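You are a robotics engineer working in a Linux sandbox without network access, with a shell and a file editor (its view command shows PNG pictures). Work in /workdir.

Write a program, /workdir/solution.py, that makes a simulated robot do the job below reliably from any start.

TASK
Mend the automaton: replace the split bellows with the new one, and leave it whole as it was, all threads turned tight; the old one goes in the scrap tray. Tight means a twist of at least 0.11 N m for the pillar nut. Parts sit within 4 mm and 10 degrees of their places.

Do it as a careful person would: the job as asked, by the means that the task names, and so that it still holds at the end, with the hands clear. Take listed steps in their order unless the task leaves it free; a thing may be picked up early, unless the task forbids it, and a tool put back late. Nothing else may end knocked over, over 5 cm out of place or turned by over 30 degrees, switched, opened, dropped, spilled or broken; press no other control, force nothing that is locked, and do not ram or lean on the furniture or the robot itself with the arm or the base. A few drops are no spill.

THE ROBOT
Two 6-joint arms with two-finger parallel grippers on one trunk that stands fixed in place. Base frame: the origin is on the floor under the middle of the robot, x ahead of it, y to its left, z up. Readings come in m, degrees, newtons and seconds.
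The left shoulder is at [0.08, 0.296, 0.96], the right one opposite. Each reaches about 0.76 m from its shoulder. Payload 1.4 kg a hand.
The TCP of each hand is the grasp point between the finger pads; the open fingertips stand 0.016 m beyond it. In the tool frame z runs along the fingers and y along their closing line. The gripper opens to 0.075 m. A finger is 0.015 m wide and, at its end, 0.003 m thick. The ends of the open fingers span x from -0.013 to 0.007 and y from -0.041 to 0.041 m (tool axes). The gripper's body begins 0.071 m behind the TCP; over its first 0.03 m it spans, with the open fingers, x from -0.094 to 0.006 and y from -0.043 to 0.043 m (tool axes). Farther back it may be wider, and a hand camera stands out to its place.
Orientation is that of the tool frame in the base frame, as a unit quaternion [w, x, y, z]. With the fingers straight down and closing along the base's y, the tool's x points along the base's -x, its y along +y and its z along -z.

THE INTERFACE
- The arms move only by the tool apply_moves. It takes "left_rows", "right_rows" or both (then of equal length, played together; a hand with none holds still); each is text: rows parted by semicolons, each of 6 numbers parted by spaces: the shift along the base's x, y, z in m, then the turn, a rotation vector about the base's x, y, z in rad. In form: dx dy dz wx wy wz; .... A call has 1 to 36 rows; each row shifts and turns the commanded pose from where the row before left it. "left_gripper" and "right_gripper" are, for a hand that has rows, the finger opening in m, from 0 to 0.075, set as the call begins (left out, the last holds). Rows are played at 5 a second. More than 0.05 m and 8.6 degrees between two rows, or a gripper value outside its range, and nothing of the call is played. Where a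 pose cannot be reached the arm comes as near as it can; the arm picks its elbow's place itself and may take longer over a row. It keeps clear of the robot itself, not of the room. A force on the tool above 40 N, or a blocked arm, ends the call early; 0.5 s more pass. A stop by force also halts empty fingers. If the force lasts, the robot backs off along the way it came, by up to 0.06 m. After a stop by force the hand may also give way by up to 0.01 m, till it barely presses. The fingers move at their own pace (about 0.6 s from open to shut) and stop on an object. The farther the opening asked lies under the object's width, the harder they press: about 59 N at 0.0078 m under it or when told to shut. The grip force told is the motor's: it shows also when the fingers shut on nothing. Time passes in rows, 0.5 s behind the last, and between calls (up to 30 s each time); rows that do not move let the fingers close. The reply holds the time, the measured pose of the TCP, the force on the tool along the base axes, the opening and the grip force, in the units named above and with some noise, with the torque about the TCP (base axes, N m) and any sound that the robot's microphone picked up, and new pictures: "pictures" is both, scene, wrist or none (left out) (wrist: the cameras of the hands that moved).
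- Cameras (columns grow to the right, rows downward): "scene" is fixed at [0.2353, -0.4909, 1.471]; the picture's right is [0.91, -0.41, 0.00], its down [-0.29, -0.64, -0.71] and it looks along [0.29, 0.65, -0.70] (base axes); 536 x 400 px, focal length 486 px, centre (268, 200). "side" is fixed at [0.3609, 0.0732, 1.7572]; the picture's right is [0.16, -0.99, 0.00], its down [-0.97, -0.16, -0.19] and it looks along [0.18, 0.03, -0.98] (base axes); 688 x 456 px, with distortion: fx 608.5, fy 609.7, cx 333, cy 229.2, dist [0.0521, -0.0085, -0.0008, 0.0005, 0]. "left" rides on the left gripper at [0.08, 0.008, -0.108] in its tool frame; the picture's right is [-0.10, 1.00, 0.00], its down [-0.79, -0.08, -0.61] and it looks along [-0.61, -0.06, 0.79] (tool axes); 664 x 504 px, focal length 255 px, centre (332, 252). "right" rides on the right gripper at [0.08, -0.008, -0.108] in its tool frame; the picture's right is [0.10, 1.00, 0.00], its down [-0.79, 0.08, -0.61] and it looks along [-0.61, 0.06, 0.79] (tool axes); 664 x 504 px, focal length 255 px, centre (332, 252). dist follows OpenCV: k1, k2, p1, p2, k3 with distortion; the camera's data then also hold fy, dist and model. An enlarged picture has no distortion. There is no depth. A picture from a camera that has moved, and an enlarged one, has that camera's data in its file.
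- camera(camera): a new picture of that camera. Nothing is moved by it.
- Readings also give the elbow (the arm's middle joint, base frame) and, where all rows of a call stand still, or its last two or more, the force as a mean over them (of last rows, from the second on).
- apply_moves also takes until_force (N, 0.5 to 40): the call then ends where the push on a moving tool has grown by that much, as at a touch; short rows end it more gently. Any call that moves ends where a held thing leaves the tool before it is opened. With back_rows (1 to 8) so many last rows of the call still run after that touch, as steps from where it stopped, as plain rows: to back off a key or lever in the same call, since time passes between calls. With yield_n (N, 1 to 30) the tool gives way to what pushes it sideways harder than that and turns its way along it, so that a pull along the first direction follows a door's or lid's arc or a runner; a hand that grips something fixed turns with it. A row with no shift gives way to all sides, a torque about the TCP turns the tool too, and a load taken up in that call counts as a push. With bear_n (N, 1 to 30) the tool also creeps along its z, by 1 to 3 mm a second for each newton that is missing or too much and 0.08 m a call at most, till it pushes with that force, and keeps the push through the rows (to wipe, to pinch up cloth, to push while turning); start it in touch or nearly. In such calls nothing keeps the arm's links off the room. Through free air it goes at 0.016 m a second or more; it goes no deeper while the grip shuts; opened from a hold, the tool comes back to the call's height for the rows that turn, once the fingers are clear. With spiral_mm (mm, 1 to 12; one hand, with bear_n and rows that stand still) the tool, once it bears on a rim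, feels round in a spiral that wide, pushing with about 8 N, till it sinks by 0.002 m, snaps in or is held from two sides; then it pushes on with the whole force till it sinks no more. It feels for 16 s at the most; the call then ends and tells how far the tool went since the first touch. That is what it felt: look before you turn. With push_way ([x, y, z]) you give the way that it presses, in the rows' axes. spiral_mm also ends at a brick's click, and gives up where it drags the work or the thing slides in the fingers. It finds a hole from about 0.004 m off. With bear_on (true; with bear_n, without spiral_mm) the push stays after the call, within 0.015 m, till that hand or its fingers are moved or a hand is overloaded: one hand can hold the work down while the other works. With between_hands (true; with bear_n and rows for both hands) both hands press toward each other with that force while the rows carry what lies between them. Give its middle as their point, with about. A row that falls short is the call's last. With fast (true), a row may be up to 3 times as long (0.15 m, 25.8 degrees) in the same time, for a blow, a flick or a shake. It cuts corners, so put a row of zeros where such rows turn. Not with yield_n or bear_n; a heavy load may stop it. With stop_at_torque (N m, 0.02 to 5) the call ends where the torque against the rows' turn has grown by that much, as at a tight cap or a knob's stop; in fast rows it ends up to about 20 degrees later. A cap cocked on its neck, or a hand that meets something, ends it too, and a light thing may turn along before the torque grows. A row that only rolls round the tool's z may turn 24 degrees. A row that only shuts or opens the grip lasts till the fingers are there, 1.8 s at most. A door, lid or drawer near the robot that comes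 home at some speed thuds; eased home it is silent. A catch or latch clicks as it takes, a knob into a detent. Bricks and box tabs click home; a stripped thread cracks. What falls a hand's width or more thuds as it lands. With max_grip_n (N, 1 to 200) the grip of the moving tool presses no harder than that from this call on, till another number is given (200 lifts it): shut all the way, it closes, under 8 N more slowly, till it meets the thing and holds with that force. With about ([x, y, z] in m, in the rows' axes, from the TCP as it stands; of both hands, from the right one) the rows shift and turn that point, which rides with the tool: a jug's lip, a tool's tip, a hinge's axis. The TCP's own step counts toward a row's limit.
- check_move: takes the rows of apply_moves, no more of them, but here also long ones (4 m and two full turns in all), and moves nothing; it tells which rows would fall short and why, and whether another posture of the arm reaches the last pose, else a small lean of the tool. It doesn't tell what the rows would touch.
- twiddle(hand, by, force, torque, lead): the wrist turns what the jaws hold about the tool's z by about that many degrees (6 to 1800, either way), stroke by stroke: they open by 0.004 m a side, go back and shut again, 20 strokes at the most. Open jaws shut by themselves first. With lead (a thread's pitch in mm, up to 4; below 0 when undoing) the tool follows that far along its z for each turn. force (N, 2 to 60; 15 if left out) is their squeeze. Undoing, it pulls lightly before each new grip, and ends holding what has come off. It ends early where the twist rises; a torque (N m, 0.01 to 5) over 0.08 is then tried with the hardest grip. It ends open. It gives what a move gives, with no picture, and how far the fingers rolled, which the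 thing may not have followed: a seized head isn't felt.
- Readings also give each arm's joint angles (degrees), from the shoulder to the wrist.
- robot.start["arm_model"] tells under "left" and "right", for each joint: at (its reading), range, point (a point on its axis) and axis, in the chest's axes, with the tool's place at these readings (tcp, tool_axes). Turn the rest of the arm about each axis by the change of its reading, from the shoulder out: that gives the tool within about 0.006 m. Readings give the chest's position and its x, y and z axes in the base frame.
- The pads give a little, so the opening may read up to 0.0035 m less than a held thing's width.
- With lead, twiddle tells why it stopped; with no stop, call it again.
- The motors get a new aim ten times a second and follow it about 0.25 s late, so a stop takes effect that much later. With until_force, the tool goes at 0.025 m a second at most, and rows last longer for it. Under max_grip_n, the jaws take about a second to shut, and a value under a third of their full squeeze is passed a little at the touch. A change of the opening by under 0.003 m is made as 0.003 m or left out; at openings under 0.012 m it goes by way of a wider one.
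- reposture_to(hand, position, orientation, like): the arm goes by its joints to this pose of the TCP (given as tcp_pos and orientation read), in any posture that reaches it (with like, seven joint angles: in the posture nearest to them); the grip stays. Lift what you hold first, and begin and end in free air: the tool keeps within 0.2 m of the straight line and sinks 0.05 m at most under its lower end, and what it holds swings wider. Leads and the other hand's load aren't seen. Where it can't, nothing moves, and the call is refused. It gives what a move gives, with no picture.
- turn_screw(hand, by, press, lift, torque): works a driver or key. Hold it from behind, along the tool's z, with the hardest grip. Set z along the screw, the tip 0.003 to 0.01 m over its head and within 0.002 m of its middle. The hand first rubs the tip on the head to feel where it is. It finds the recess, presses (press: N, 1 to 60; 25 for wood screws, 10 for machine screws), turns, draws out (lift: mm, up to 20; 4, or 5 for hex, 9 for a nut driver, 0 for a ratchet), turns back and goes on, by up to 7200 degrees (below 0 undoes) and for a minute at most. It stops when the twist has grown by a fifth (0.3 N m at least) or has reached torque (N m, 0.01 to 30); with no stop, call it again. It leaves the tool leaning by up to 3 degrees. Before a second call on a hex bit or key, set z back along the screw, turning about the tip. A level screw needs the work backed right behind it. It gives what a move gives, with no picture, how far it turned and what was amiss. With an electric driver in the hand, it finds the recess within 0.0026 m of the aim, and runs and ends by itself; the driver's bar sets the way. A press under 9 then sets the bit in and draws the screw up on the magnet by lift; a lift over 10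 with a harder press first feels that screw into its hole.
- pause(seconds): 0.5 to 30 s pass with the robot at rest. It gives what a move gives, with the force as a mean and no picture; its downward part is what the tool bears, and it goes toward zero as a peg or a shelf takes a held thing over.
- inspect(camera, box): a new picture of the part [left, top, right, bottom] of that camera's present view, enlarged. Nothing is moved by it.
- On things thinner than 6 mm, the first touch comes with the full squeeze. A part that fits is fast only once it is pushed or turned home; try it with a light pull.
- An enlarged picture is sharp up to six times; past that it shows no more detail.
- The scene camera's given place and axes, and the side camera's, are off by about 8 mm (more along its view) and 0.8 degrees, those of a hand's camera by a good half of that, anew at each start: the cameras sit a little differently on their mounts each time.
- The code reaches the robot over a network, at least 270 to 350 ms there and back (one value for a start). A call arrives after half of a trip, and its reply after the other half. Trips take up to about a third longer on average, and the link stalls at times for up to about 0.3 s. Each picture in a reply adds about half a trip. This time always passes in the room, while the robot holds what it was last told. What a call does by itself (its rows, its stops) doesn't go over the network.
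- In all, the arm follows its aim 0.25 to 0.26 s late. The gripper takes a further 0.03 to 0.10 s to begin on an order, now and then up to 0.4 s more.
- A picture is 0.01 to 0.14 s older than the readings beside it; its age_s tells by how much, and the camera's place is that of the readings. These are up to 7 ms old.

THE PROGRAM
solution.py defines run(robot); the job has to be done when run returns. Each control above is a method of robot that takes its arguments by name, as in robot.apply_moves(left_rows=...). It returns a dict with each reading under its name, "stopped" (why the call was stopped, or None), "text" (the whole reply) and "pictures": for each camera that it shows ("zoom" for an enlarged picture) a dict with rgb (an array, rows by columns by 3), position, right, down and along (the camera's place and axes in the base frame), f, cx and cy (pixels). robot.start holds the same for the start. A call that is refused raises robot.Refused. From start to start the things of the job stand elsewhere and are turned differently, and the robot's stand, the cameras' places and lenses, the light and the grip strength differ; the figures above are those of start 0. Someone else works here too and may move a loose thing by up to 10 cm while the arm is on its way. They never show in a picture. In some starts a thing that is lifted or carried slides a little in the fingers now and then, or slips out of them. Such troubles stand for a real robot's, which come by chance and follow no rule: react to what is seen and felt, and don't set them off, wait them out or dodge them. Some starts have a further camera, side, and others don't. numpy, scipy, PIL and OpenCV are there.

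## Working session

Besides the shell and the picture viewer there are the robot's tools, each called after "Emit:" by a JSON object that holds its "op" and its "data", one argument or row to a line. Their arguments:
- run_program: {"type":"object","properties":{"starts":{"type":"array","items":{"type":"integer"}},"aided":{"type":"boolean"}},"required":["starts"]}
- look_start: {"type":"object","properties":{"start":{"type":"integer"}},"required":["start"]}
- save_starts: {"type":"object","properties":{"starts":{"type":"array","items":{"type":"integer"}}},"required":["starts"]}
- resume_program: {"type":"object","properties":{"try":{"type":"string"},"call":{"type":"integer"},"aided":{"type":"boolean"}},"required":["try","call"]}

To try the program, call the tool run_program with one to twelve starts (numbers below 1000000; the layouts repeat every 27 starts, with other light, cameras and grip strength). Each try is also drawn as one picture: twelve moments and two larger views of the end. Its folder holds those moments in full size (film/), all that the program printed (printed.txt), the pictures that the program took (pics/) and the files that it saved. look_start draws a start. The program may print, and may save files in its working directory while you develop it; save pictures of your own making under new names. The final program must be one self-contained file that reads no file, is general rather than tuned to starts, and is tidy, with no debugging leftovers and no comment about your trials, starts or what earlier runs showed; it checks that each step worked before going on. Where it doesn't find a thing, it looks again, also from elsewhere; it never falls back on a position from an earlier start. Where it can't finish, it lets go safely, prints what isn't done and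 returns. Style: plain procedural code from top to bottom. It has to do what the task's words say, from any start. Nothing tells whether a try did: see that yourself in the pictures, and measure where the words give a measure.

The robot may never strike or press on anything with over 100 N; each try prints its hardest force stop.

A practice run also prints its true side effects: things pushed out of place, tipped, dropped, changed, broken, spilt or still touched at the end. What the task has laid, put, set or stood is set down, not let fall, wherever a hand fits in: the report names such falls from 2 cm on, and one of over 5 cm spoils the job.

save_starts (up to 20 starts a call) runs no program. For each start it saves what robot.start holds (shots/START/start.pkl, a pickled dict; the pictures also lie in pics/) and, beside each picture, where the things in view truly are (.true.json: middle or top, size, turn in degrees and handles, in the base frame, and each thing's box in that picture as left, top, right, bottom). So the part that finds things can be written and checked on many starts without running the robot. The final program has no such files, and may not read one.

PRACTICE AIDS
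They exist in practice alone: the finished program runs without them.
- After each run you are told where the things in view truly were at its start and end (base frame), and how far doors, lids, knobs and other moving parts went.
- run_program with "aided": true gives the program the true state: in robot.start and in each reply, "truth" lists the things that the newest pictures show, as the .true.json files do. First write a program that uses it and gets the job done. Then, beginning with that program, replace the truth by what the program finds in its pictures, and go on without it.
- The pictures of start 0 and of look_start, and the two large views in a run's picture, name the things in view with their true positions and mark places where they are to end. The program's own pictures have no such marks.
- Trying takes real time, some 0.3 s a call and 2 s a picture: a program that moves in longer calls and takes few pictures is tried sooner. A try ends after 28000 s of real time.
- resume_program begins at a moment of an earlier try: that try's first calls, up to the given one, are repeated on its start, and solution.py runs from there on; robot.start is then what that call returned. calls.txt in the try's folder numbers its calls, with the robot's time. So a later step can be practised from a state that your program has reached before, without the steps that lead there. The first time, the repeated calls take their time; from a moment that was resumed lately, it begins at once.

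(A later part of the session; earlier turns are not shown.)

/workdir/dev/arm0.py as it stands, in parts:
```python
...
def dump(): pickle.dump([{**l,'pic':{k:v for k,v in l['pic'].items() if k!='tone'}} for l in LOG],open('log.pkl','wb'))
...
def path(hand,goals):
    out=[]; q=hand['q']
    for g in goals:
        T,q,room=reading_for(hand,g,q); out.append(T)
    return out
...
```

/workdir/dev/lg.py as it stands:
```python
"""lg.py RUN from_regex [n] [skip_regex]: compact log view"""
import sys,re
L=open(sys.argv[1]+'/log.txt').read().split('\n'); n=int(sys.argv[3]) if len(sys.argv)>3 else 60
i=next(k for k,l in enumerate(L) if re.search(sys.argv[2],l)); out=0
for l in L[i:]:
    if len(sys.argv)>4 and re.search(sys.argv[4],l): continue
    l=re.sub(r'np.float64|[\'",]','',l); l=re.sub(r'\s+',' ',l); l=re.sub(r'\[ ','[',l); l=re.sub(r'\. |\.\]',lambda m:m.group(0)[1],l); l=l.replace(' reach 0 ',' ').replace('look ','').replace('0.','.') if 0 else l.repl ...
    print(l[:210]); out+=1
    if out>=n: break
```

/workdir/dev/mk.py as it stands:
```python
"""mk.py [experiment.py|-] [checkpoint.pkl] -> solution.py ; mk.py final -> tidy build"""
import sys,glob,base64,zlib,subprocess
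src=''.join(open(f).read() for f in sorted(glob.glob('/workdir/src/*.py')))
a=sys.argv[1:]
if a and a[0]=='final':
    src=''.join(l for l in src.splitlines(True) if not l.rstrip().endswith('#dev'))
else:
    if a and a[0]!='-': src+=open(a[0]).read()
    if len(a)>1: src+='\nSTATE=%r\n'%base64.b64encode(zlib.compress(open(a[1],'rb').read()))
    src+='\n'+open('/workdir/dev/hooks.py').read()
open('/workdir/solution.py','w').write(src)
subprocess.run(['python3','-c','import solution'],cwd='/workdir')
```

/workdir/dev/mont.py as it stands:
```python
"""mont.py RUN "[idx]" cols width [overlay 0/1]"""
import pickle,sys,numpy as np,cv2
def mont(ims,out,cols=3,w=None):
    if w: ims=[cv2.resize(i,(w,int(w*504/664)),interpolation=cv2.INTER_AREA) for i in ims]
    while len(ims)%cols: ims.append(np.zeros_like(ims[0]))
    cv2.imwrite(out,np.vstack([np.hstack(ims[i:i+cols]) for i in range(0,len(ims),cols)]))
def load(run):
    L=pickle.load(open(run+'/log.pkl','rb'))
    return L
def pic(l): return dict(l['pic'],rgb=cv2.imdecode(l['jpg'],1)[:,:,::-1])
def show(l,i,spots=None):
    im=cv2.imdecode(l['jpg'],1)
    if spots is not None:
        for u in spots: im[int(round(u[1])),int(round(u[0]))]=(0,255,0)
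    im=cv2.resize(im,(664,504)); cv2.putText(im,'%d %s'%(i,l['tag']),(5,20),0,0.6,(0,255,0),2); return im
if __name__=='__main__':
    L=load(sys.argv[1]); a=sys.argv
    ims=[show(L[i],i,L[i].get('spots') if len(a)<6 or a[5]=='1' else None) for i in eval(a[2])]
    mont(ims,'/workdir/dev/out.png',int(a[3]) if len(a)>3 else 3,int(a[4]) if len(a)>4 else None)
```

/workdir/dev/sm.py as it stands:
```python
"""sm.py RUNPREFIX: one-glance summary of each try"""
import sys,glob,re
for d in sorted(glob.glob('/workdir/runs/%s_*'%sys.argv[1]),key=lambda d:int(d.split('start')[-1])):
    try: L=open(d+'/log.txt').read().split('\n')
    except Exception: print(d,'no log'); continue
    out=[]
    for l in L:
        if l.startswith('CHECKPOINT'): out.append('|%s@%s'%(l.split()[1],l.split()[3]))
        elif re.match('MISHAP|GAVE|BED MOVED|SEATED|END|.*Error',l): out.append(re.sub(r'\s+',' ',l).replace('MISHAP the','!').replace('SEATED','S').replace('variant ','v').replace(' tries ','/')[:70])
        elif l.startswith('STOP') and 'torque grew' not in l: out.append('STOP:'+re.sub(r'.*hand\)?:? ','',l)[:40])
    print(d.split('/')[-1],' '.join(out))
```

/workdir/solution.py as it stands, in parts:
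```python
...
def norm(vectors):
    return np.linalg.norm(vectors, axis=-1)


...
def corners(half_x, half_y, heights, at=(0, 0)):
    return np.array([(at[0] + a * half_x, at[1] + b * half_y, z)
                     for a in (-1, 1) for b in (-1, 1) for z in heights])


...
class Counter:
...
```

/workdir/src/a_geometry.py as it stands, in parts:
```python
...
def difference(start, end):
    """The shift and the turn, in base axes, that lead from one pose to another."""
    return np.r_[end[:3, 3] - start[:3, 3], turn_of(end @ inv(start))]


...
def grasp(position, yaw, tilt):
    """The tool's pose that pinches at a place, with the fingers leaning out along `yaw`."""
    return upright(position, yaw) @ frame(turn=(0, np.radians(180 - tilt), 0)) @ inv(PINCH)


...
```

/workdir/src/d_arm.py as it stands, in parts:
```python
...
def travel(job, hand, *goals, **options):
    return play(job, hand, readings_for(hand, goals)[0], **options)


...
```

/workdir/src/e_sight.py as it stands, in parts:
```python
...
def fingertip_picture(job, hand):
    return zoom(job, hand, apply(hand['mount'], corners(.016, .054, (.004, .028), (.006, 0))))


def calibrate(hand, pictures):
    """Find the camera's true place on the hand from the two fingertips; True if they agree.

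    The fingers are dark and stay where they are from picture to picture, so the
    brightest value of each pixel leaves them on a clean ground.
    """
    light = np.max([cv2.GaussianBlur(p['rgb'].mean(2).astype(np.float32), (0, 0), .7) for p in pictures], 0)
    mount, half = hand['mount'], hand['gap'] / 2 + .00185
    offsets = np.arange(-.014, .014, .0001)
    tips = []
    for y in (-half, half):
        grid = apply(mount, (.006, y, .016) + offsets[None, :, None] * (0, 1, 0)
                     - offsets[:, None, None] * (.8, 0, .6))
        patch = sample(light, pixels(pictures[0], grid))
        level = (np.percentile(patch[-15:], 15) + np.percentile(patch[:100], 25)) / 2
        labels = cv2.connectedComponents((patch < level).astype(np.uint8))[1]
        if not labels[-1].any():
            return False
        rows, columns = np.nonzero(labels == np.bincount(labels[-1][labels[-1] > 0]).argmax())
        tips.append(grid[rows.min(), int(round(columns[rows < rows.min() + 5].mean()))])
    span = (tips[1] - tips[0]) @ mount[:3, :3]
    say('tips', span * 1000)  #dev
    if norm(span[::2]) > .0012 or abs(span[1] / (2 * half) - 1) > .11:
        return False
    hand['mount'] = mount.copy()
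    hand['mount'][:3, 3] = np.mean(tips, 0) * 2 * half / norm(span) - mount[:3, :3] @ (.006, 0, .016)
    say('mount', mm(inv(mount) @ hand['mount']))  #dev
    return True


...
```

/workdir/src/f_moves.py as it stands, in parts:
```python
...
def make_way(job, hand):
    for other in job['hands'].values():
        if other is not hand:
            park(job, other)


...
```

View /workdir/dev/out.png

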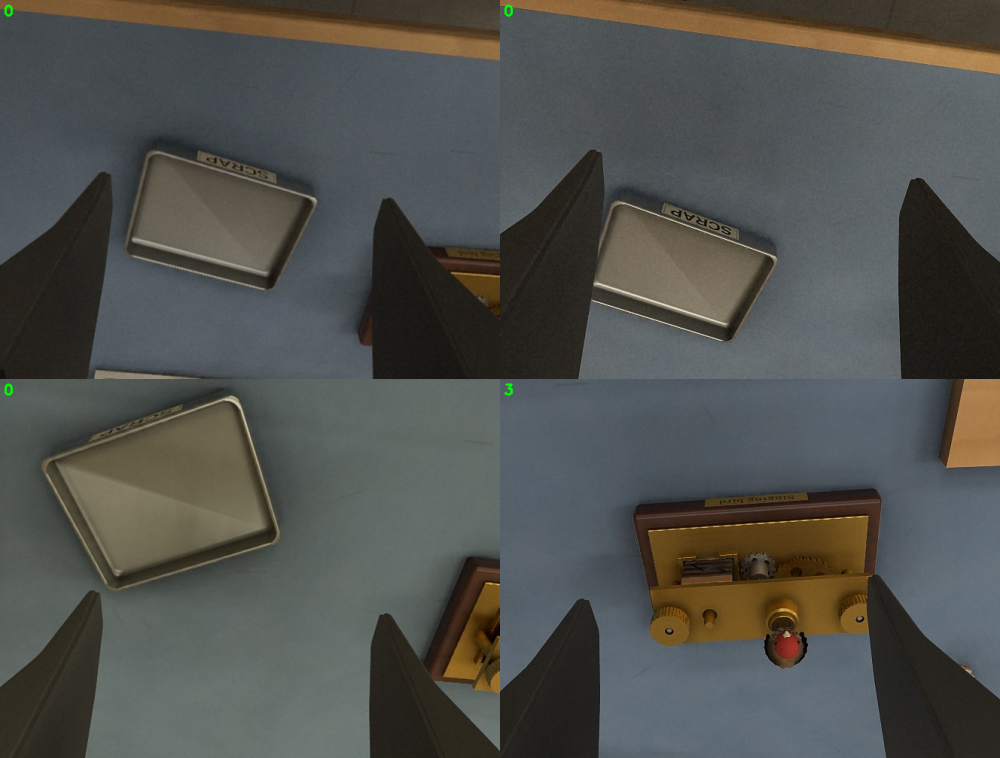

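```bash
cd /workdir && cp -r src dev/src_019 && python3 - <<'E'
import re
p='src/e_sight.py'; s=open(p).read()
s=s.replace("corners(.016, .054, (.004, .028), (.006, 0))","corners(.018, .058, (.002, .028), (.006, 0))")
s=s.replace("offsets = np.arange(-.014, .014, .0001)","offsets = np.arange(-.02, .02, .0001)")
s=s.replace("- offsets[:, None, None] * (.8, 0, .6))","- (offsets[:, None, None] + .003) * (.8, 0, .6))")
s=s.replace("np.percentile(patch[-15:], 15) + np.percentile(patch[:100], 25)","np.percentile(patch[-15:], 10) + np.percentile(patch[:120], 25)")
s=s.replace("if norm(span[::2]) > .0012 or abs(span[1] / (2 * half) - 1) > .11:","if norm(span[::2]) > .002 or abs(span[1] / (2 * half) - 1) > .25:")
open(p,'w').write(s)
E
python3 dev/mk.py - && cat > dev/t_cal.py <<'E'
import sys,glob; sys.path.insert(0,'/workdir/dev'); sys.path.insert(0,'/workdir')
from mont import *
import solution as S
out=[]
S.say=lambda *a: out.append(a)
for r in sorted(glob.glob('/workdir/runs/01[579]_start*')):
    try: L=load(r)
    except Exception: continue
    res=[]
    for side in ('right','left'):
        P=[l for l in L[:14] if l['side']==side and 'thing' not in l and np.allclose(l['mount'],next(k for k in L if k['side']==side)['mount'])][:3]
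        if len(P)<3: continue
        h=dict(mount=P[0]['mount'],gap=P[0]['gap']); ok=S.calibrate(h,[pic(l) for l in P])
        later=[l for l in L if l['side']==side][-1]['mount']
        res.append((ok,np.round((h['mount']-later)[:3,3]*1000,1).tolist()))
    print(r[-11:],res)
E
python3 dev/t_cal.py
```

```text
/015_start0 [(True, [-0.0, -0.0, 0.0]), (True, [-0.0, 0.0, 0.2])]
015_start12 [(True, [1.0, 1.9, -4.7]), (True, [-0.0, -0.0, -0.0])]
015_start16 [(True, [-0.1, 0.0, 0.2]), (True, [-0.0, -0.0, 0.0])]
/015_start2 [(True, [0.1, 0.0, -0.2]), (True, [-0.0, -0.0, 0.0])]
/015_start3 [(True, [-0.0, -0.0, 0.0]), (True, [-0.0, -0.0, 0.0])]
/015_start5 [(True, [-0.0, -0.0, -0.0]), (True, [-0.0, -0.0, 0.0])]
/015_start7 [(True, [-0.0, -0.0, 0.0]), (True, [-0.0, 0.0, -0.2])]
/015_start9 [(True, [0.0, 0.1, 0.2]), (True, [-0.0, 0.0, 0.2])]
/017_start0 [(True, [5.0, 1.8, -2.9]), (True, [-0.0, 0.0, 0.2])]
017_start12 [(True, [0.0, 0.0, 0.2]), (True, [-0.0, -0.0, -0.0])]
017_start14 [(True, [-0.0, -0.0, -0.0]), (True, [-0.1, -0.0, 0.2])]
017_start16 [(True, [-1.9, 0.9, 5.0]), (True, [-0.0, -0.0, 0.0])]
/017_start2 [(True, [0.1, 0.0, -0.2]), (True, [-0.0, -0.0, 0.0])]
/017_start5 [(True, [-0.0, -0.0, -0.0]), (True, [-0.0, -0.0, 0.0])]
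/017_start7 [(True, [-0.0, -0.0, 0.0]), (True, [-0.0, 0.0, -0.2])]
/017_start9 [(True, [-0.0, -0.0, 0.0]), (True, [-0.0, 0.0, 0.2])]
019_start28 [(True, [-0.0, -0.0, 0.0]), (True, [-0.0, -0.0, 0.0])]
019_start30 [(True, [0.0, 0.0, 0.2]), (True, [-0.1, -0.0, 0.2])]
019_start31 [(True, [1.9, -5.3, -14.4])]
019_start33 [(True, [-0.0, -0.0, 0.0]), (True, [-0.0, -0.0, 0.0])]
019_start35 [(True, [-0.1, -0.0, -0.2]), (True, [-0.0, -0.0, 0.0])]
019_start37 [(True, [0.1, -0.0, -0.2]), (True, [-0.0, -0.0, 0.0])]
019_start38 [(True, [-0.6, -2.6, 4.4]), (True, [2.0, -3.2, -19.3])]
019_start40 [(True, [-0.0, -0.0, -0.0]), (True, [0.0, 0.0, 0.2])]
019_start42 [(True, [-0.0, -0.0, 0.0]), (True, [-0.0, 0.0, -0.2])]
019_start44 [(True, [-0.0, -0.0, 0.0]), (True, [-0.0, -0.0, 0.0])]
019_start45 [(True, [-0.0, -0.0, 0.0]), (True, [-0.0, -0.0, -0.0])]
019_start46 [(True, [0.0, 0.0, 0.2]), (True, [-0.0, -0.0, 0.0])]
```

```bash
cd /workdir && python3 dev/sm.py 019 | cut -c1-900
```

```text
019_start28 |0@36 ! left nut has slipped out of the fingers STOP:the held thing left the tool; the comman ! left nut can't be turned STOP:the held thing left the tool; the comman ! left nut can't be turned STOP:the held thing left the tool; the comman ! left nut can't be turned STOP:the held thing left the tool; the comman ! left nut can't be turned STOP:the held thing left the tool; the comman ! left nut can't be turned STOP:the held thing left the tool; the comman ! left nut can't be turned STOP:the held thing left the tool; the comman ! left nut can't be turned |1@359 ! right nut has slipped out of the fingers STOP:the held thing left the tool; the comman ! right nut can't be turned STOP:the held thing left the tool; the comman ! right nut can't be turned STOP:the held thing left the tool; the comman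 ! right nut can't be turned STOP:the held thing left the tool; the comman ! right nut
019_start30 |0@49 ! left nut has slipped out of the fingers ! left nut has slipped out of the fingers STOP:out of reach, approached as far as the a ! left arm was stopped on its way STOP:out of reach, approached as far as the a ! left arm was stopped on its way STOP:out of reach, approached as far as the a STOP:out of reach, approached as far as the a STOP:out of reach, approached as far as the a STOP:out of reach, approached as far as the a STOP:out of reach, approached as far as the a STOP:out of reach, approached as far as the a STOP:out of reach, approached as far as the a STOP:out of reach, approached as far as the a STOP:out of reach, approached as far as the a STOP:out of reach, approached as far as the a STOP:out of reach, approached as far as the a ! left arm was stopped on its way STOP:out of reach, approached as far as the a ! left arm was stopped on its way STOP:out of reach,
019_start31 GAVE UP the right camera doesn't show the fingertips END wall 18
019_start33 |0@36 ! left nut has slipped out of the fingers ! left nut has slipped out of the fingers ! left nut has slipped out of the fingers |1@467 ! right nut has slipped out of the fingers ! right nut has slipped out of the fingers STOP:out of reach, approached as far as the a ! right nut has slipped out of the fingers |2@700 ! plate has slipped out of the fingers |3@798 ! old bellows has slipped out of the fingers |4@885 ! new bellows has slipped out of the fingers S new bellows/0 END wall 2470
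019_start35 |0@36 ! left nut has slipped out of the fingers ! left nut has slipped out of the fingers STOP:the held thing left the tool; the comman ! left nut can't be turned STOP:the held thing left the tool; the comman ! left nut can't be turned STOP:the held thing left the tool; the comman ! left nut can't be turned ! left nut has slipped out of the fingers ! left nut can't be turned STOP:out of reach, approached as far as the a ! left arm was stopped on its way STOP:out of reach, approached as far as the a STOP:out of reach, approached as far as the a |1@526 STOP:out of reach, approached as far as the a ! left arm was stopped on its way STOP:out of reach, approached as far as the a ! left arm was stopped on its way STOP:out of reach, approached as far as the a ! left arm was stopped on its way STOP:out of reach, approached as far as the a ! left arm was stopped on its way STOP:out of
019_start37 |0@36 ! left nut has slipped out of the fingers STOP:out of reach, approached as far as the a ! left arm was stopped on its way STOP:out of reach, approached as far as the a ! left arm was stopped on its way STOP:out of reach, approached as far as the a ! left arm was stopped on its way STOP:out of reach, approached as far as the a ! left arm was stopped on its way STOP:out of reach, approached as far as the a ! left arm was stopped on its way STOP:out of reach, approached as far as the a ! left arm was stopped on its way STOP:out of reach, approached as far as the a ! left arm was stopped on its way STOP:out of reach, approached as far as the a ! left arm was stopped on its way |1@314 STOP:the held thing left the tool; the comman ! right nut can't be turned STOP:the held thing left the tool; the comman ! right nut can't be turned STOP:the held thing left the tool; the comman
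019_start38 GAVE UP the left camera doesn't show the fingertips END wall 21
019_start40 |0@36 ! left nut has slipped out of the fingers STOP:the held thing left the tool; the comman ! left nut can't be turned ! left nut has slipped out of the fingers ! left nut has slipped out of the fingers ! left nut can't be turned |1@522 STOP:the held thing left the tool; the comman ! right nut can't be turned STOP:the held thing left the tool; the comman ! right nut can't be turned ! right nut has slipped out of the fingers ! right nut has slipped out of the fingers ! right nut can't be turned STOP:out of reach, approached as far as the a ! left arm was stopped on its way ! right nut has slipped out of the fingers STOP:out of reach, approached as far as the a STOP:out of reach, approached as far as the a STOP:out of reach, approached as far as the a ! right arm was stopped on its way STOP:out of reach, approached as far as the a ! right arm was stopped on its way STOP:out o
019_start42 |0@36 ! left nut has slipped out of the fingers ! left nut has slipped out of the fingers ! left nut has slipped out of the fingers |1@540 ! right nut has slipped out of the fingers STOP:the held thing left the tool; the comman ! right nut has slipped out of the fingers ! right nut has slipped out of the fingers ! fingers have missed the right nut ! right nut has slipped out of the fingers ! right nut is not where it was |2@1159 ! plate has slipped out of the fingers ! plate is not where it was |3@1236 ! old bellows has slipped out of the fingers |4@1473 ! new bellows has slipped out of the fingers ! bed is not where it was !re is no room for the new bellows !re is no room for the new bellows !re is no room for the new bellows !re is no room for the new bellows !re is no room for the new bellows !re is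 no room for the new bellows END wall 5018
019_start44 |0@36 ! left nut has slipped out of the fingers ! left nut has slipped out of the fingers |1@519 ! right nut has slipped out of the fingers ! right nut has slipped out of the fingers |2@869 ! plate has slipped out of the fingers |3@940 ! old bellows has slipped out of the fingers |4@1022 ! new bellows has slipped out of the fingers ! hand can't get at the new bellows ! hand can't get at the new bellows ! hand can't get at the new bellows ! hand can't get at the new bellows ! hand can't get at the new bellows ! hand can't get at the new bellows ! hand can't get at the new bellows ! hand can't get at the new bellows END wall 3929
019_start45 |0@36 ! left nut has slipped out of the fingers ! fingers have missed the left nut ! hand can't get at the left nut |1@448 ! right nut has slipped out of the fingers STOP:the held thing left the tool; the comman ! right nut has slipped out of the fingers ! right nut has slipped out of the fingers ! right nut has slipped out of the fingers |2@852 ! plate has slipped out of the fingers |3@936 ! old bellows has slipped out of the fingers ! hand can't get at the old bellows ! hand can't get at the old bellows ! hand can't get at the old bellows ! hand can't get at the old bellows ! hand can't get at the old bellows ! hand can't get at the old bellows ! hand can't get at the old bellows |4@1083 ! new bellows has slipped out of the fingers S new bellows/1 END wall 3347
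019_start46 |0@36 ! left nut has slipped out of the fingers ! left nut has slipped out of the fingers ! hand can't get at the left nut ! hand can't get at the left nut ! hand can't get at the left nut ! hand can't get at the left nut ! hand can't get at the left nut ! hand can't get at the left nut ! hand can't get at the left nut ! hand can't get at the left nut |1@438 STOP:out of reach, approached as far as the a ! right nut has slipped out of the fingers STOP:the held thing left the tool; the comman ! right nut has slipped out of the fingers ! right nut has slipped out of the fingers ! right nut has slipped out of the fingers |2@908 ! plate has slipped out of the fingers |3@992 ! bed is not where it was ! bed is not where it was ! bed is not where it was ! bed is not where it was |4@1165 ! new bellows is not where it was ! new bellows has slipped out of the fingers ! fingers have miss
```

```bash
cd /workdir && python3 dev/lg.py runs/019_start28 "FAKE DROP" 75
```

```text
FAKE DROP left nut 1 [-2 62 100 0 0 -0]
MISHAP the left nut has slipped out of the fingers
 TR [(pillar nu [0.427 0.101 0.816] 4.0 0) (pillar nu [0.429 -0.022 0.811] -89.0 0) (movement [0.428 0.04 0.779] -89.0 0)]
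===== drop left nut 268.2
 #38 l bed q 0.83 reach 0.012 [0.3 -1.3 -1.1 0.1 -0.2 -0.6]
 #39 l bed q 0.91 reach 0.005 [0.2 0.2 0 -0.1 0 -0.6]
 #40 l left nut q 1.00 reach 0.005 [-1 -0.8 1.1 -0.8 0.5 -0.6]
 TR [(pillar nu [0.427 0.102 0.816] -155.0 0) (pillar nu [0.429 -0.022 0.811] -89.0 0) (movement [0.428 0.04 0.779] -89.0 0)]
PLAN [49 15 -76 34]
 go height 0.035
 #41 l bed q 0.96 reach 0.012 [0.5 -0.5 0.2 0.1 0 -0.7]
 go height 0.035
 #42 l bed q 0.97 reach 0.005 [0 -0 -0.2 0 -0.2 -0.9]
 go height 0.125
 #43 l bed q 0.97 reach 0.005 [0.8 -0.2 -0.1 -0 0.2 -0.6]
 go height 0.125
 #44 l bed q 0.96 reach 0.012 [1.5 0.8 -0.5 0 0 -0.4]
 #45 l bed q 0.94 reach 0.005 [-0.7 0.2 -0.2 0.2 0.1 -0.6]
 #46 l bed q 0.94 reach 0.005 [-0.4 -1.5 0.2 0.1 -0 -0.4]
 round t 308.5 pinch [-0.3 62.2 80.1] yaw -0 lag [1.2 2.4 -0.4] F [-0.3 1.4 -0.1] Tz -0.01 gap 0.0322 thing [-0 62 69.3 -0 0 -0 ] 
 #47 l bed q 0.97 reach 0.005 [0.8 0.2 -0.1 0 -0.1 -0.6]
 #48 l bed q 0.97 reach 0.005 [0.7 1.5 -0.3 -0.3 0.2 -0.2]
 #49 l bed q 0.95 reach 0.005 [0.5 0.4 0.1 0.2 0 -0.1]
 #50 l left nut q 0.96 reach 0.003 [-0.2 0 0.1 -0.2 0 0.1]
 rise 5.12 (thought 5.00)
 TR [(pillar nu [0.427 0.102 0.816] -155.0 0) (pillar nu [0.429 -0.022 0.811] -89.0 0) (movement [0.428 0.04 0.779] -89.0 0)]
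STOP stopped in row 10 (left hand): the held thing left the tool; the commanded pose is now the measured one []
MISHAP the left nut cant be turned
 TR [(pillar nu [0.427 0.102 0.816] -155.0 0) (pillar nu [0.429 -0.022 0.811] -89.0 0) (movement [0.428 0.04 0.779] -89.0 0)]
===== drop left nut 324.2
 #51 l bed q 0.97 reach 0.012 [0.7 -1.3 0.1 0 0.4 -0.3]
 #52 l bed q 0.96 reach 0.005 [0.5 -0.1 0 0 0.4 -0.3]
 #53 l left nut q 0.99 reach 0.005 [-0.7 -0.3 0.6 -0.4 1 -0.9]
 TR [(pillar nu [0.426 0.102 0.816] -162.0 0) (pillar nu [0.429 -0.022 0.811] -89.0 0) (movement [0.428 0.04 0.779] -89.0 0)]
PLAN [49 15 -76 34]
 go height 0.035
 #54 l bed q 0.96 reach 0.012 [1.1 1 0.2 -0 -0.1 -0.3]
 go height 0.035
 #55 l bed q 0.96 reach 0.005 [-0.3 0.4 0.3 -0.1 -0.1 -0.3]
 go height 0.125
 #56 l bed q 0.98 reach 0.005 [-0.8 -1.4 -0.5 -0.1 -0.1 -0.6]
 go height 0.140
 #57 l bed q 0.96 reach 0.012 [0 -0.1 0.6 0 -0.2 -0.5]
 #58 l bed q 0.95 reach 0.005 [0.2 -0.4 -0.3 0.1 -0.1 -0.5]
 #59 l bed q 0.94 reach 0.005 [-0 0.3 0.1 0 0 -0.3]
 round t 364.4 pinch [0.1 62.6 81.2] yaw -0 lag [3.9 -0.5 -0.3] F [-4.1 2.0 -0.6] Tz -0.04 gap 0.032 thing [-0 62 69.3 -0 0 -0 ] 
 #60 l bed q 0.97 reach 0.005 [1.1 0.9 -0.4 0.1 0 -0.2]
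 #61 l bed q 0.98 reach 0.005 [-0.7 -0.6 -0.2 -0.1 0 -0.4]
 #62 l bed q 0.95 reach 0.005 [0.6 0.7 0 0.1 -0 -0.1]
 #63 l left nut q 0.97 reach 0.003 [-0.2 0.1 0.1 -0.3 -0.1 0 ]
 rise 5.11 (thought 5.00)
 TR [(pillar nu [0.426 0.102 0.816] -162.0 0) (pillar nu [0.429 -0.022 0.811] -89.0 0) (movement [0.428 0.04 0.779] -89.0 0)]
STOP stopped in row 10 (left hand): the held thing left the tool; the commanded pose is now the measured one []
MISHAP the left nut cant be turned
 TR [(pillar nu [0.426 0.102 0.816] -162.0 0) (pillar nu [0.429 -0.022 0.811] -89.0 0) (movement [0.428 0.04 0.779] -89.0 0)]
===== drop left nut 393.3
 #64 l bed q 0.98 reach 0.012 [3.4 -1.1 0.3 0.1 0.1 -1.1]
 #65 l bed q 0.98 reach 0.005 [0.4 -0.2 0.1 0.1 0.2 -1 ]
 #66 l left nut q 0.99 reach 0.005 [-0.6 -0.5 0.6 -0.8 0.7 -1 ]
 TR [(pillar nu [0.423 0.102 0.816] -153.0 0) (pillar nu [0.429 -0.022 0.811] -88.0 0) (movement [0.426 0.04 0.779] -88.0 0)]
PLAN [49 15 -76 34]
 go height 0.035
 #67 l bed q 0.97 reach 0.012 [1.1 0.3 -0.1 -0 -0 -1.1]
 go height 0.035
 #68 l bed q 0.97 reach 0.005 [-0.3 -0.3 0.1 -0.1 -0.1 -1.2]
 go height 0.125
 #69 l bed q 0.97 reach 0.005 [0.1 0.5 -0.1 -0.1 0.1 -1 ]
 go height 0.125
 #70 l bed q 0.96 reach 0.012 [-0.2 -0.5 0.2 -0.1 -0.1 -0.9]
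 #71 l bed q 0.96 reach 0.005 [0.4 -0.6 -0 0 -0 -1 ]
 #72 l bed q 0.93 reach 0.005 [0.1 -0.7 -0.1 0.1 0 -1 ]
 round t 438.8 pinch [0.1 62.7 81.1] yaw 0 lag [4.2 0.7 0.6] F [-1.6 2.3 0.3] Tz -0.05 gap 0.032 thing [-0 62 69.3 -0 0 -0 ] 
 #73 l bed q 0.97 reach 0.005 [1.5 1.7 -0.1 0.1 -0.1 -0.5]
 #74 l bed q 0.98 reach 0.005 [-0.2 -0.2 -0.1 -0.2 0 -0.6]
 #75 l bed q 0.95 reach 0.005 [0.7 0.4 -0.3 0 0.1 -0.4]
```

```bash
cd /workdir && grep -n "held thing" runs/019_start28/calls.txt | head -3 | cut -c1-400; sed -n 1,3p runs/019_start28/calls.txt | cut -c1-300; awk 'NR>=150 && NR<=200' runs/019_start28/calls.txt | cut -c1-200 | grep -v inspect | tail -32
```

```text
1 1.8 s apply_moves
2 2.1 s inspect
3 3.9 s apply_moves
152 320.3 s apply_moves
153 324.2 s apply_moves
154 325.4 s apply_moves
155 327.7 s apply_moves
159 334.9 s apply_moves
161 341.0 s apply_moves
163 347.7 s apply_moves
165 352.9 s apply_moves
167 355.7 s apply_moves
169 357.8 s apply_moves
170 358.8 s apply_moves
171 359.9 s apply_moves
172 361.3 s apply_moves
174 363.4 s apply_moves
175 364.4 s apply_moves
176 366.7 s apply_moves
178 370.2 s apply_moves
180 372.8 s apply_moves
183 376.3 s apply_moves
184 380.1 s apply_moves
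185 382.7 s apply_moves
186 386.5 s apply_moves
187 389.2 s apply_moves
188 393.3 s apply_moves
189 394.6 s apply_moves
190 396.8 s apply_moves
194 404.1 s apply_moves
196 410.2 s apply_moves
198 416.9 s apply_moves
200 422.1 s apply_moves
```

```bash
cd /workdir && for s in 35 40 37; do echo "== $s"; grep -n -E "FAKE|MISHAP|STOP|rise|TR " runs/019_start$s/log.txt | sed -E 's/np.float64|[",]//g; s/ +/ /g' | cut -c1-170 | grep -v "out of reach" | head -34; done
```

```text
== 35
12: TR [('movement ' [0.43 0.09 0.779] -90.0 0)]
34: TR [('new bello' [0.504 0.235 0.765] 10.0 0) ('movement ' [0.43 0.09 0.779] -90.0 0)]
53: rise 0.33 (thought 0.00)
54: TR [('pillar nu' [0.43 0.152 0.811] -90.0 0) ('pillar nu' [0.43 0.028 0.811] -90.0 0) ('movement ' [0.43 0.09 0.779] -90.0 0)]
57: rise 2.79 (thought 2.44)
58: TR [('pillar nu' [0.429 0.152 0.814] -71.0 0) ('pillar nu' [0.43 0.028 0.811] -90.0 0) ('movement ' [0.43 0.09 0.779] -90.0 0)]
61: rise 5.09 (thought 4.89)
62: TR [('pillar nu' [0.429 0.152 0.816] -50.0 0) ('pillar nu' [0.43 0.028 0.811] -90.0 0) ('movement ' [0.429 0.09 0.779] -90.0 0)]
69:FAKE DROP left nut 4 [-29. 64. 101. -0. 0. 0.]
70:MISHAP the left nut has slipped out of the fingers
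71: TR [('pillar nu' [0.429 0.152 0.816] -50.0 0) ('pillar nu' [0.43 0.028 0.811] -90.0 0) ('movement ' [0.429 0.09 0.779] -90.0 0)]
89: TR [('pillar nu' [0.325 0.163 0.75] 124.0 45) ('pillar nu' [0.43 0.028 0.811] -90.0 0) ('movement ' [0.429 0.09 0.779] -90.0 0)]
104: TR [('pillar nu' [0.325 0.163 0.75] 124.0 45) ('pillar nu' [0.43 0.028 0.811] -90.0 0) ('movement ' [0.429 0.09 0.779] -90.0 0)]
123: TR [('pillar nu' [0.314 0.09 0.789] 18.0 1) ('pillar nu' [0.43 0.028 0.811] -90.0 0) ('movement ' [0.429 0.09 0.779] -90.0 0)]
153: TR [('pillar nu' [0.314 0.091 0.747] 17.0 0) ('pillar nu' [0.43 0.028 0.811] -90.0 0) ('movement ' [0.429 0.09 0.779] -90.0 0)]
169:FAKE DROP left nut 0 [ -2. 62. 100. 0. -0. 15.]
170:MISHAP the left nut has slipped out of the fingers
171: TR [('pillar nu' [0.314 0.091 0.747] 17.0 0) ('pillar nu' [0.43 0.028 0.811] -90.0 0) ('movement ' [0.429 0.09 0.779] -90.0 0)]
176: TR [('pillar nu' [0.429 0.152 0.816] 39.0 0) ('pillar nu' [0.43 0.028 0.811] -90.0 0) ('movement ' [0.429 0.09 0.779] -90.0 0)]
193: rise 5.15 (thought 5.00)
194: TR [('pillar nu' [0.429 0.152 0.816] 39.0 0) ('pillar nu' [0.43 0.028 0.811] -90.0 0) ('movement ' [0.429 0.09 0.779] -90.0 0)]
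195:STOP stopped in row 10 (left hand): the held thing left the tool; the commanded pose is now the measured one []
196:MISHAP the left nut can't be turned
197: TR [('pillar nu' [0.429 0.152 0.816] 39.0 0) ('pillar nu' [0.43 0.028 0.811] -90.0 0) ('movement ' [0.429 0.09 0.779] -90.0 0)]
202: TR [('pillar nu' [0.429 0.152 0.816] 32.0 0) ('pillar nu' [0.43 0.028 0.811] -89.0 0) ('movement ' [0.429 0.09 0.779] -89.0 0)]
219: rise 5.19 (thought 5.00)
220: TR [('pillar nu' [0.429 0.152 0.816] 37.0 0) ('pillar nu' [0.43 0.028 0.811] -89.0 0) ('movement ' [0.429 0.09 0.779] -89.0 0)]
221:STOP stopped in row 10 (left hand): the held thing left the tool; the commanded pose is now the measured one []
222:MISHAP the left nut can't be turned
223: TR [('pillar nu' [0.429 0.152 0.816] 37.0 0) ('pillar nu' [0.43 0.028 0.811] -89.0 0) ('movement ' [0.429 0.09 0.779] -89.0 0)]
228: TR [('pillar nu' [0.423 0.153 0.816] 31.0 0) ('pillar nu' [0.429 0.029 0.811] -87.0 0) ('movement ' [0.426 0.091 0.779] -87.0 0)]
245: rise 4.80 (thought 5.00)
246: TR [('pillar nu' [0.423 0.153 0.816] 41.0 0) ('pillar nu' [0.429 0.029 0.811] -87.0 0) ('movement ' [0.426 0.091 0.779] -87.0 0)]
247:STOP stopped in row 9 (left hand): the held thing left the tool; the commanded pose is now the measured one []
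== 40
11: TR [('movement ' [0.43 0.09 0.779] -90.0 0)]
33: TR [('new bello' [0.526 0.229 0.765] -100.0 0) ('movement ' [0.43 0.09 0.779] -90.0 0)]
52: rise 0.29 (thought 0.00)
53: TR [('pillar nu' [0.43 0.152 0.811] -90.0 0) ('pillar nu' [0.43 0.028 0.811] -90.0 0) ('movement ' [0.43 0.09 0.779] -90.0 0)]
56: rise 2.58 (thought 2.44)
57: TR [('pillar nu' [0.429 0.152 0.814] -58.0 0) ('pillar nu' [0.43 0.028 0.811] -90.0 0) ('movement ' [0.43 0.09 0.779] -90.0 0)]
60: rise 5.01 (thought 4.89)
61: TR [('pillar nu' [0.428 0.152 0.816] -10.0 0) ('pillar nu' [0.43 0.028 0.811] -90.0 0) ('movement ' [0.429 0.09 0.779] -90.0 0)]
68:FAKE DROP left nut 2 [ -2. 63. 100. 0. 0. 0.]
69:MISHAP the left nut has slipped out of the fingers
70: TR [('pillar nu' [0.428 0.152 0.816] -10.0 0) ('pillar nu' [0.43 0.028 0.811] -90.0 0) ('movement ' [0.429 0.09 0.779] -90.0 0)]
75: TR [('pillar nu' [0.428 0.152 0.816] -174.0 0) ('pillar nu' [0.43 0.028 0.811] -89.0 0) ('movement ' [0.429 0.09 0.779] -89.0 0)]
92: rise 5.22 (thought 5.00)
93: TR [('pillar nu' [0.428 0.152 0.816] -174.0 0) ('pillar nu' [0.43 0.028 0.811] -89.0 0) ('movement ' [0.429 0.09 0.779] -89.0 0)]
94:STOP stopped in row 9 (left hand): the held thing left the tool; the commanded pose is now the measured one []
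95:MISHAP the left nut can't be turned
96: TR [('pillar nu' [0.428 0.152 0.816] -174.0 0) ('pillar nu' [0.43 0.028 0.811] -89.0 0) ('movement ' [0.429 0.09 0.779] -89.0 0)]
101: TR [('pillar nu' [0.428 0.152 0.816] -179.0 0) ('pillar nu' [0.43 0.028 0.811] -89.0 0) ('movement ' [0.429 0.09 0.779] -89.0 0)]
118: rise 5.15 (thought 5.00)
119: TR [('pillar nu' [0.428 0.152 0.816] -178.0 0) ('pillar nu' [0.43 0.028 0.811] -89.0 0) ('movement ' [0.429 0.09 0.779] -89.0 0)]
126:FAKE DROP left nut 4 [ -7. 83. 106. -1. 1. -0.]
127:MISHAP the left nut has slipped out of the fingers
128: TR [('pillar nu' [0.428 0.152 0.816] -178.0 0) ('pillar nu' [0.43 0.028 0.811] -89.0 0) ('movement ' [0.429 0.09 0.779] -89.0 0)]
178: TR [('pillar nu' [0.301 0.073 0.79] -176.0 105) ('pillar nu' [0.429 0.028 0.811] -89.0 0) ('movement ' [0.429 0.09 0.779] -89.0 0)]
206: TR [('pillar nu' [0.302 0.076 0.752] 162.0 90) ('pillar nu' [0.429 0.028 0.811] -89.0 0) ('movement ' [0.429 0.09 0.779] -89.0 0)]
225: TR [('pillar nu' [0.303 0.076 0.785] 72.0 14) ('pillar nu' [0.429 0.028 0.811] -89.0 0) ('movement ' [0.429 0.09 0.779] -89.0 0)]
253: TR [('pillar nu' [0.306 0.076 0.747] 72.0 0) ('pillar nu' [0.429 0.028 0.811] -89.0 0) ('movement ' [0.429 0.09 0.779] -89.0 0)]
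269:FAKE DROP left nut 3 [-14. 70. 91. 2. 3. 30.]
270:MISHAP the left nut has slipped out of the fingers
271: TR [('pillar nu' [0.306 0.076 0.747] 72.0 0) ('pillar nu' [0.429 0.028 0.811] -89.0 0) ('movement ' [0.429 0.09 0.779] -89.0 0)]
289: TR [('pillar nu' [0.415 0.157 0.814] 86.0 45) ('pillar nu' [0.429 0.028 0.811] -89.0 0) ('movement ' [0.429 0.09 0.779] -89.0 0)]
307: rise 2.93 (thought 2.93)
308: TR [('pillar nu' [0.353 0.159 0.753] 8.0 70) ('pillar nu' [0.429 0.028 0.811] -89.0 0) ('movement ' [0.429 0.09 0.779] -89.0 0)]
309:MISHAP the left nut can't be turned
== 37
11: TR [('movement ' [0.43 0.09 0.779] -90.0 0)]
33: TR [('new bello' [0.547 0.197 0.765] 46.0 0) ('movement ' [0.43 0.09 0.779] -90.0 0)]
52: rise 0.30 (thought 0.00)
53: TR [('pillar nu' [0.43 0.152 0.811] -90.0 0) ('pillar nu' [0.43 0.028 0.811] -90.0 0) ('movement ' [0.43 0.09 0.779] -90.0 0)]
56: rise 2.52 (thought 2.44)
57: TR [('pillar nu' [0.429 0.152 0.814] -76.0 0) ('pillar nu' [0.43 0.028 0.811] -90.0 0) ('movement ' [0.43 0.09 0.779] -90.0 0)]
60: rise 5.10 (thought 4.89)
61: TR [('pillar nu' [0.429 0.152 0.816] -52.0 0) ('pillar nu' [0.43 0.028 0.811] -90.0 0) ('movement ' [0.43 0.09 0.779] -90.0 0)]
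68:FAKE DROP left nut 4 [-5. 84. 94. 0. 0. 0.]
69:MISHAP the left nut has slipped out of the fingers
70: TR [('pillar nu' [0.429 0.152 0.816] -52.0 0) ('pillar nu' [0.43 0.028 0.811] -90.0 0) ('movement ' [0.43 0.09 0.779] -90.0 0)]
88: TR [('pillar nu' [0.418 0.36 0.75] 121.0 45) ('pillar nu' [0.43 0.028 0.811] -90.0 0) ('movement ' [0.43 0.09 0.779] -90.0 0)]
102: TR [('pillar nu' [0.418 0.36 0.75] 121.0 45) ('pillar nu' [0.43 0.028 0.811] -90.0 0) ('movement ' [0.43 0.09 0.779] -90.0 0)]
123: TR [('pillar nu' [0.305 0.095 0.792] -84.0 40) ('pillar nu' [0.43 0.028 0.811] -90.0 0) ('movement ' [0.43 0.09 0.779] -90.0 0)]
152: TR [('pillar nu' [0.303 0.092 0.75] -84.0 45) ('pillar nu' [0.43 0.028 0.811] -90.0 0) ('movement ' [0.43 0.09 0.779] -90.0 0)]
159:MISHAP the left arm was stopped on its way
160: TR [('pillar nu' [0.303 0.092 0.75] -84.0 45) ('pillar nu' [0.43 0.028 0.811] -90.0 0) ('movement ' [0.43 0.09 0.779] -90.0 0)]
176: TR [('pillar nu' [0.303 0.092 0.75] -84.0 45) ('pillar nu' [0.43 0.028 0.811] -90.0 0) ('movement ' [0.43 0.09 0.779] -90.0 0)]
182:MISHAP the left arm was stopped on its way
183: TR [('pillar nu' [0.303 0.092 0.75] -84.0 45) ('pillar nu' [0.43 0.028 0.811] -90.0 0) ('movement ' [0.43 0.09 0.779] -90.0 0)]
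199: TR [('pillar nu' [0.303 0.092 0.75] -84.0 45) ('pillar nu' [0.43 0.028 0.811] -90.0 0) ('movement ' [0.43 0.09 0.779] -90.0 0)]
206:MISHAP the left arm was stopped on its way
207: TR [('pillar nu' [0.303 0.092 0.75] -84.0 45) ('pillar nu' [0.43 0.028 0.811] -90.0 0) ('movement ' [0.43 0.09 0.779] -90.0 0)]
223: TR [('pillar nu' [0.303 0.092 0.75] -84.0 45) ('pillar nu' [0.43 0.028 0.811] -90.0 0) ('movement ' [0.43 0.09 0.779] -90.0 0)]
229:MISHAP the left arm was stopped on its way
230: TR [('pillar nu' [0.303 0.092 0.75] -84.0 45) ('pillar nu' [0.43 0.028 0.811] -90.0 0) ('movement ' [0.43 0.09 0.779] -90.0 0)]
246: TR [('pillar nu' [0.303 0.092 0.75] -84.0 45) ('pillar nu' [0.43 0.028 0.811] -90.0 0) ('movement ' [0.43 0.09 0.779] -90.0 0)]
252:MISHAP the left arm was stopped on its way
253: TR [('pillar nu' [0.303 0.092 0.75] -84.0 45) ('pillar nu' [0.43 0.028 0.811] -90.0 0) ('movement ' [0.43 0.09 0.779] -90.0 0)]
269: TR [('pillar nu' [0.303 0.092 0.75] -84.0 45) ('pillar nu' [0.43 0.028 0.811] -90.0 0) ('movement ' [0.43 0.09 0.779] -90.0 0)]
275:MISHAP the left arm was stopped on its way
276: TR [('pillar nu' [0.303 0.092 0.75] -84.0 45) ('pillar nu' [0.43 0.028 0.811] -90.0 0) ('movement ' [0.43 0.09 0.779] -90.0 0)]
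292: TR [('pillar nu' [0.303 0.092 0.75] -84.0 45) ('pillar nu' [0.43 0.028 0.811] -90.0 0) ('movement ' [0.43 0.09 0.779] -90.0 0)]
298:MISHAP the left arm was stopped on its way
```

```bash
cd /workdir
grep -h "out of reach" runs/019_start37/log.txt | head -2 | cut -c1-700; grep -n -B3 "out of reach" runs/019_start37/log.txt | head -8 | cut -c1-200; cat dev/e10.py; ls runs/019_start28; grep -n CHECKPOINT runs/019_start{28,35,40}/log.txt; python3 - <<'E'
import pickle
s=pickle.load(open('/workdir/shots/0/start.pkl','rb'))
a=s['arm_model']['left']
for k in a: print(k,a[k])
E
```

```text
STOP None ["left hand out of reach, approached as far as the arm can: row 1 (row 1: the arm would meet the robot's body; short by 0.004 m and 1.0 degrees)"]
STOP None ["left hand out of reach, approached as far as the arm can: row 2 (row 2: the arm would meet the robot's body; short by 0.012 m and 3.0 degrees)"]
155-  #74 look l bed q 0.94 reach 0.012 [ 0.4  0.5  1.5 -0.   0.1 -0.1]
156-  #75 look l left nut q 0.07 reach 0.012 [ 1.5 -2.8 -0.3  0.1 -0.   2.2]
157-  #76 look l left nut q 1.00 reach 0.025 [  6.4 -17.5  -0.6   0.   -1.4  -5.5]
158:STOP None ["left hand out of reach, approached as far as the arm can: row 1 (row 1: the arm would meet the robot's body; short by 0.004 m and 1.0 degrees)"]
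--
178-  go height 0.035
179-  #85 look l bed q 0.93 reach 0.012 [ 0.2  0.7 -0.1  0.1  0.   0.1]
180-  #86 look l left nut q 1.00 reach 0.012 [  2.2 -13.   -1.5  -0.9   1.1  -5.3]
def on_restore(job):
    nut = job['things']['right nut']; hand = job['hands']['left']
    put(nut, raised(where(nut), .03), hand)
def right_it(job, hand, thing):
    lay_aside(job, hand, thing)
    if not stands(thing):
        persist(job, min(job['hands'].values(), key=lambda hand: norm(from_shoulder(hand, where(thing)))), stand_up, thing)
ONLY = (('left', right_it, 'right nut', 'x'),)
ATTEMPTS = 3
calls.txt
ck_0.pkl
ck_1.pkl
ck_2.pkl
ck_3.pkl
ck_4.pkl
film
film.png
log.pkl
log.txt
pics
printed.txt
solution.py
runs/019_start28/log.txt:35:CHECKPOINT 0 call 36 wall 83
runs/019_start28/log.txt:256:CHECKPOINT 1 call 359 wall 913
runs/019_start28/log.txt:799:CHECKPOINT 2 call 803 wall 2443
runs/019_start28/log.txt:920:CHECKPOINT 3 call 917 wall 2819
runs/019_start28/log.txt:1017:CHECKPOINT 4 call 995 wall 3089
runs/019_start35/log.txt:35:CHECKPOINT 0 call 36 wall 88
runs/019_start35/log.txt:450:CHECKPOINT 1 call 526 wall 1250
runs/019_start35/log.txt:488:CHECKPOINT 2 call 542 wall 1271
runs/019_start35/log.txt:609:CHECKPOINT 3 call 696 wall 1691
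runs/019_start35/log.txt:692:CHECKPOINT 4 call 764 wall 1950
runs/019_start40/log.txt:34:CHECKPOINT 0 call 36 wall 74
runs/019_start40/log.txt:553:CHECKPOINT 1 call 522 wall 1879
runs/019_start40/log.txt:1011:CHECKPOINT 2 call 983 wall 2961
runs/019_start40/log.txt:1053:CHECKPOINT 3 call 991 wall 2970
runs/019_start40/log.txt:1099:CHECKPOINT 4 call 1018 wall 3018
at [12.37, 8.37, 0.01, 95.66, 76.79, 89.49, 12.37]
range [[-148.0, 173.0], [-88.0, 118.0], [0.0, 0.0], [2.0, 175.0], [-88.0, 88.0], [2.0, 178.0], [-118.0, 118.0]]
point [[0.06, 0.3, -0.0409], [0.0795, 0.2957, 0.0], [0.0795, 0.2957, 0.0], [0.1171, 0.2875, 0.2612], [0.3634, 0.2334, 0.26], [0.401, 0.2252, 0.1855], [0.3619, 0.2335, 0.1507]]
axis [[0.0, 0.0, -1.0], [0.2143, 0.9768, 0.0], [0.0, 0.0, 0.0], [0.2143, 0.9768, 0.0], [0.2143, 0.9768, 0.0], [0.9767, -0.2142, -0.0142], [0.0158, 0.0057, 0.9999]]
slides [False, False, False, False, False, False, False]
tcp [0.3158, 0.2327, 0.0204]
tool_axes [[-0.9999, 0.0001, 0.0158], [0.0, 1.0, -0.0057], [-0.0158, -0.0057, -0.9999]]
```

```bash
cd /workdir && cat > dev/e12.py <<'E'
# probe the trunk keep-out with check_move
import re
def rows_to(a, b):
    return ' '.join('%.6f' % v for v in difference(a, b))
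def probe(job, hand, thing):
    out = []
    for side in ('left', 'right'):
        hand = job['hands'][side]; sg = 1 if side == 'left' else -1
        make_way(job, hand)
        travel(job, hand, grasp((.4, sg * .15, .95), 0, 0), rest=1)
        for y in (-.1, 0, .08, .16, .26, .38):
            for dyaw in (-90, -60, -30, 0, 30, 60, 90):
                for tilt in (-30, 0, 20, 40):
                    poses = [grasp((x, sg * y, .76), sg * dyaw, tilt) for x in np.arange(.42, .199, -.01)]
                    way = [hand['command'], grasp((.42, sg * y, .9), sg * dyaw, tilt)] + poses
                    r = job['robot'].check_move(**{side + '_rows': ';'.join(rows_to(a, b) for a, b in zip(way, way[1:]))})
                    out.append((side, y, dyaw, tilt, poses, r['text']))
        pickle.dump((out, {s: dict(arm=h['arm'], chest=h['chest'], joints=h['joints']) for s, h in job['hands'].items()}), open('probe.pkl', 'wb'))
def survey(job): pass
STEPS = (('left', probe, 'plate', 'x'),)
def park(job, hand): travel(job, hand, grasp((.3, np.sign(hand['arm']['point'][0][1]) * .4, 1.), 0, 10), rest=1)
E
python3 dev/mk.py dev/e12.py
```

```text
(no output)
```

Emit:
{"op": "run_program", "data": {
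  "starts": [0],
  "aided": true
}}

```text
start 0: the program ran to its end; ended at 141 s after 343 calls; force stops 0; side effects: none; picture: runs/020_start0/film.png
truly, at the start (base frame, m): great wheel middle [0.538, 0.17, 0.772], turned -90.0 degrees; song pinion middle [0.519, 0.138, 0.774], turned -90.0 degrees; new bellows middle [0.635, 0.173, 0.765], turned 129.0 degrees; top plate middle [0.53, 0.14, 0.809], turned -90.0 degrees; pillar nut middle [0.53, 0.202, 0.811], turned -90.0 degrees; pillar nut middle [0.53, 0.078, 0.811], turned -90.0 degrees; clockwork finch middle [0.531, 0.152, 0.837], turned -90.0 degrees; split bellows middle [0.53, 0.104, 0.789], turned -90.0 degrees; scrap top [0.476, -0.131, 0.744], turned -54.0 degrees; scrap tray middle [0.476, -0.131, 0.751], turned -54.0 degrees; movement bed middle [0.53, 0.14, 0.779], turned -90.0 degrees; finch rest middle [0.554, 0.423, 0.749], turned -87.0 degrees
truly, at the end (base frame, m): great wheel middle [0.538, 0.17, 0.772], turned -90.0 degrees; song pinion middle [0.519, 0.138, 0.774], turned -90.0 degrees; new bellows middle [0.635, 0.173, 0.765], turned 129.0 degrees; top plate middle [0.53, 0.14, 0.809], turned -90.0 degrees; pillar nut middle [0.53, 0.202, 0.811], turned -90.0 degrees; pillar nut middle [0.53, 0.078, 0.811], turned -90.0 degrees; clockwork finch middle [0.531, 0.152, 0.837], turned -90.0 degrees; split bellows middle [0.53, 0.104, 0.789], turned -90.0 degrees; scrap top [0.476, -0.131, 0.744], turned -54.0 degrees; finch rest middle [0.554, 0.423, 0.749], turned -87.0 degrees; scrap tray middle [0.476, -0.131, 0.751], turned -54.0 degrees; movement bed middle [0.53, 0.14, 0.779], turned -90.0 degrees
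The bellows is changed and both nuts are tight.
```

```bash
cd /workdir && cat > dev/t_body.py <<'E'
import sys,re,pickle; sys.path.insert(0,'/workdir')
from solution import *
out,H=pickle.load(open('/workdir/runs/020_start0/probe.pkl','rb'))
if __name__=='__main__':
    print(out[3][5][:600]); print(out[11][5][:900])
    import collections
    c=collections.Counter(re.sub(r'[\d.]+','#',m) for o in out for m in re.findall(r'row \d+: ([^;]*)',o[5]))
    print(c)
E
python3 dev/t_body.py
```

```text
left hand would fall short: row 22, 23, 24 (row 22: the arm would meet the robot's body; short by 0.008 m and 0.0 degrees; no clear posture reaches the last pose from here)
left hand would fall short: row 14, 15, 16, 17, 18, 19, 20, 21, 22, 23, 24 (row 14: the arm would meet the robot's body; short by 0.007 m and 0.0 degrees; no clear posture reaches the last pose from here)
Counter({"the arm would meet the robot's body": 180, 'joint # at its end (# is at the shoulder)': 123, 'joint #, # at its end (# is at the shoulder)': 4, "the arm can't take that pose from this posture": 3})
```

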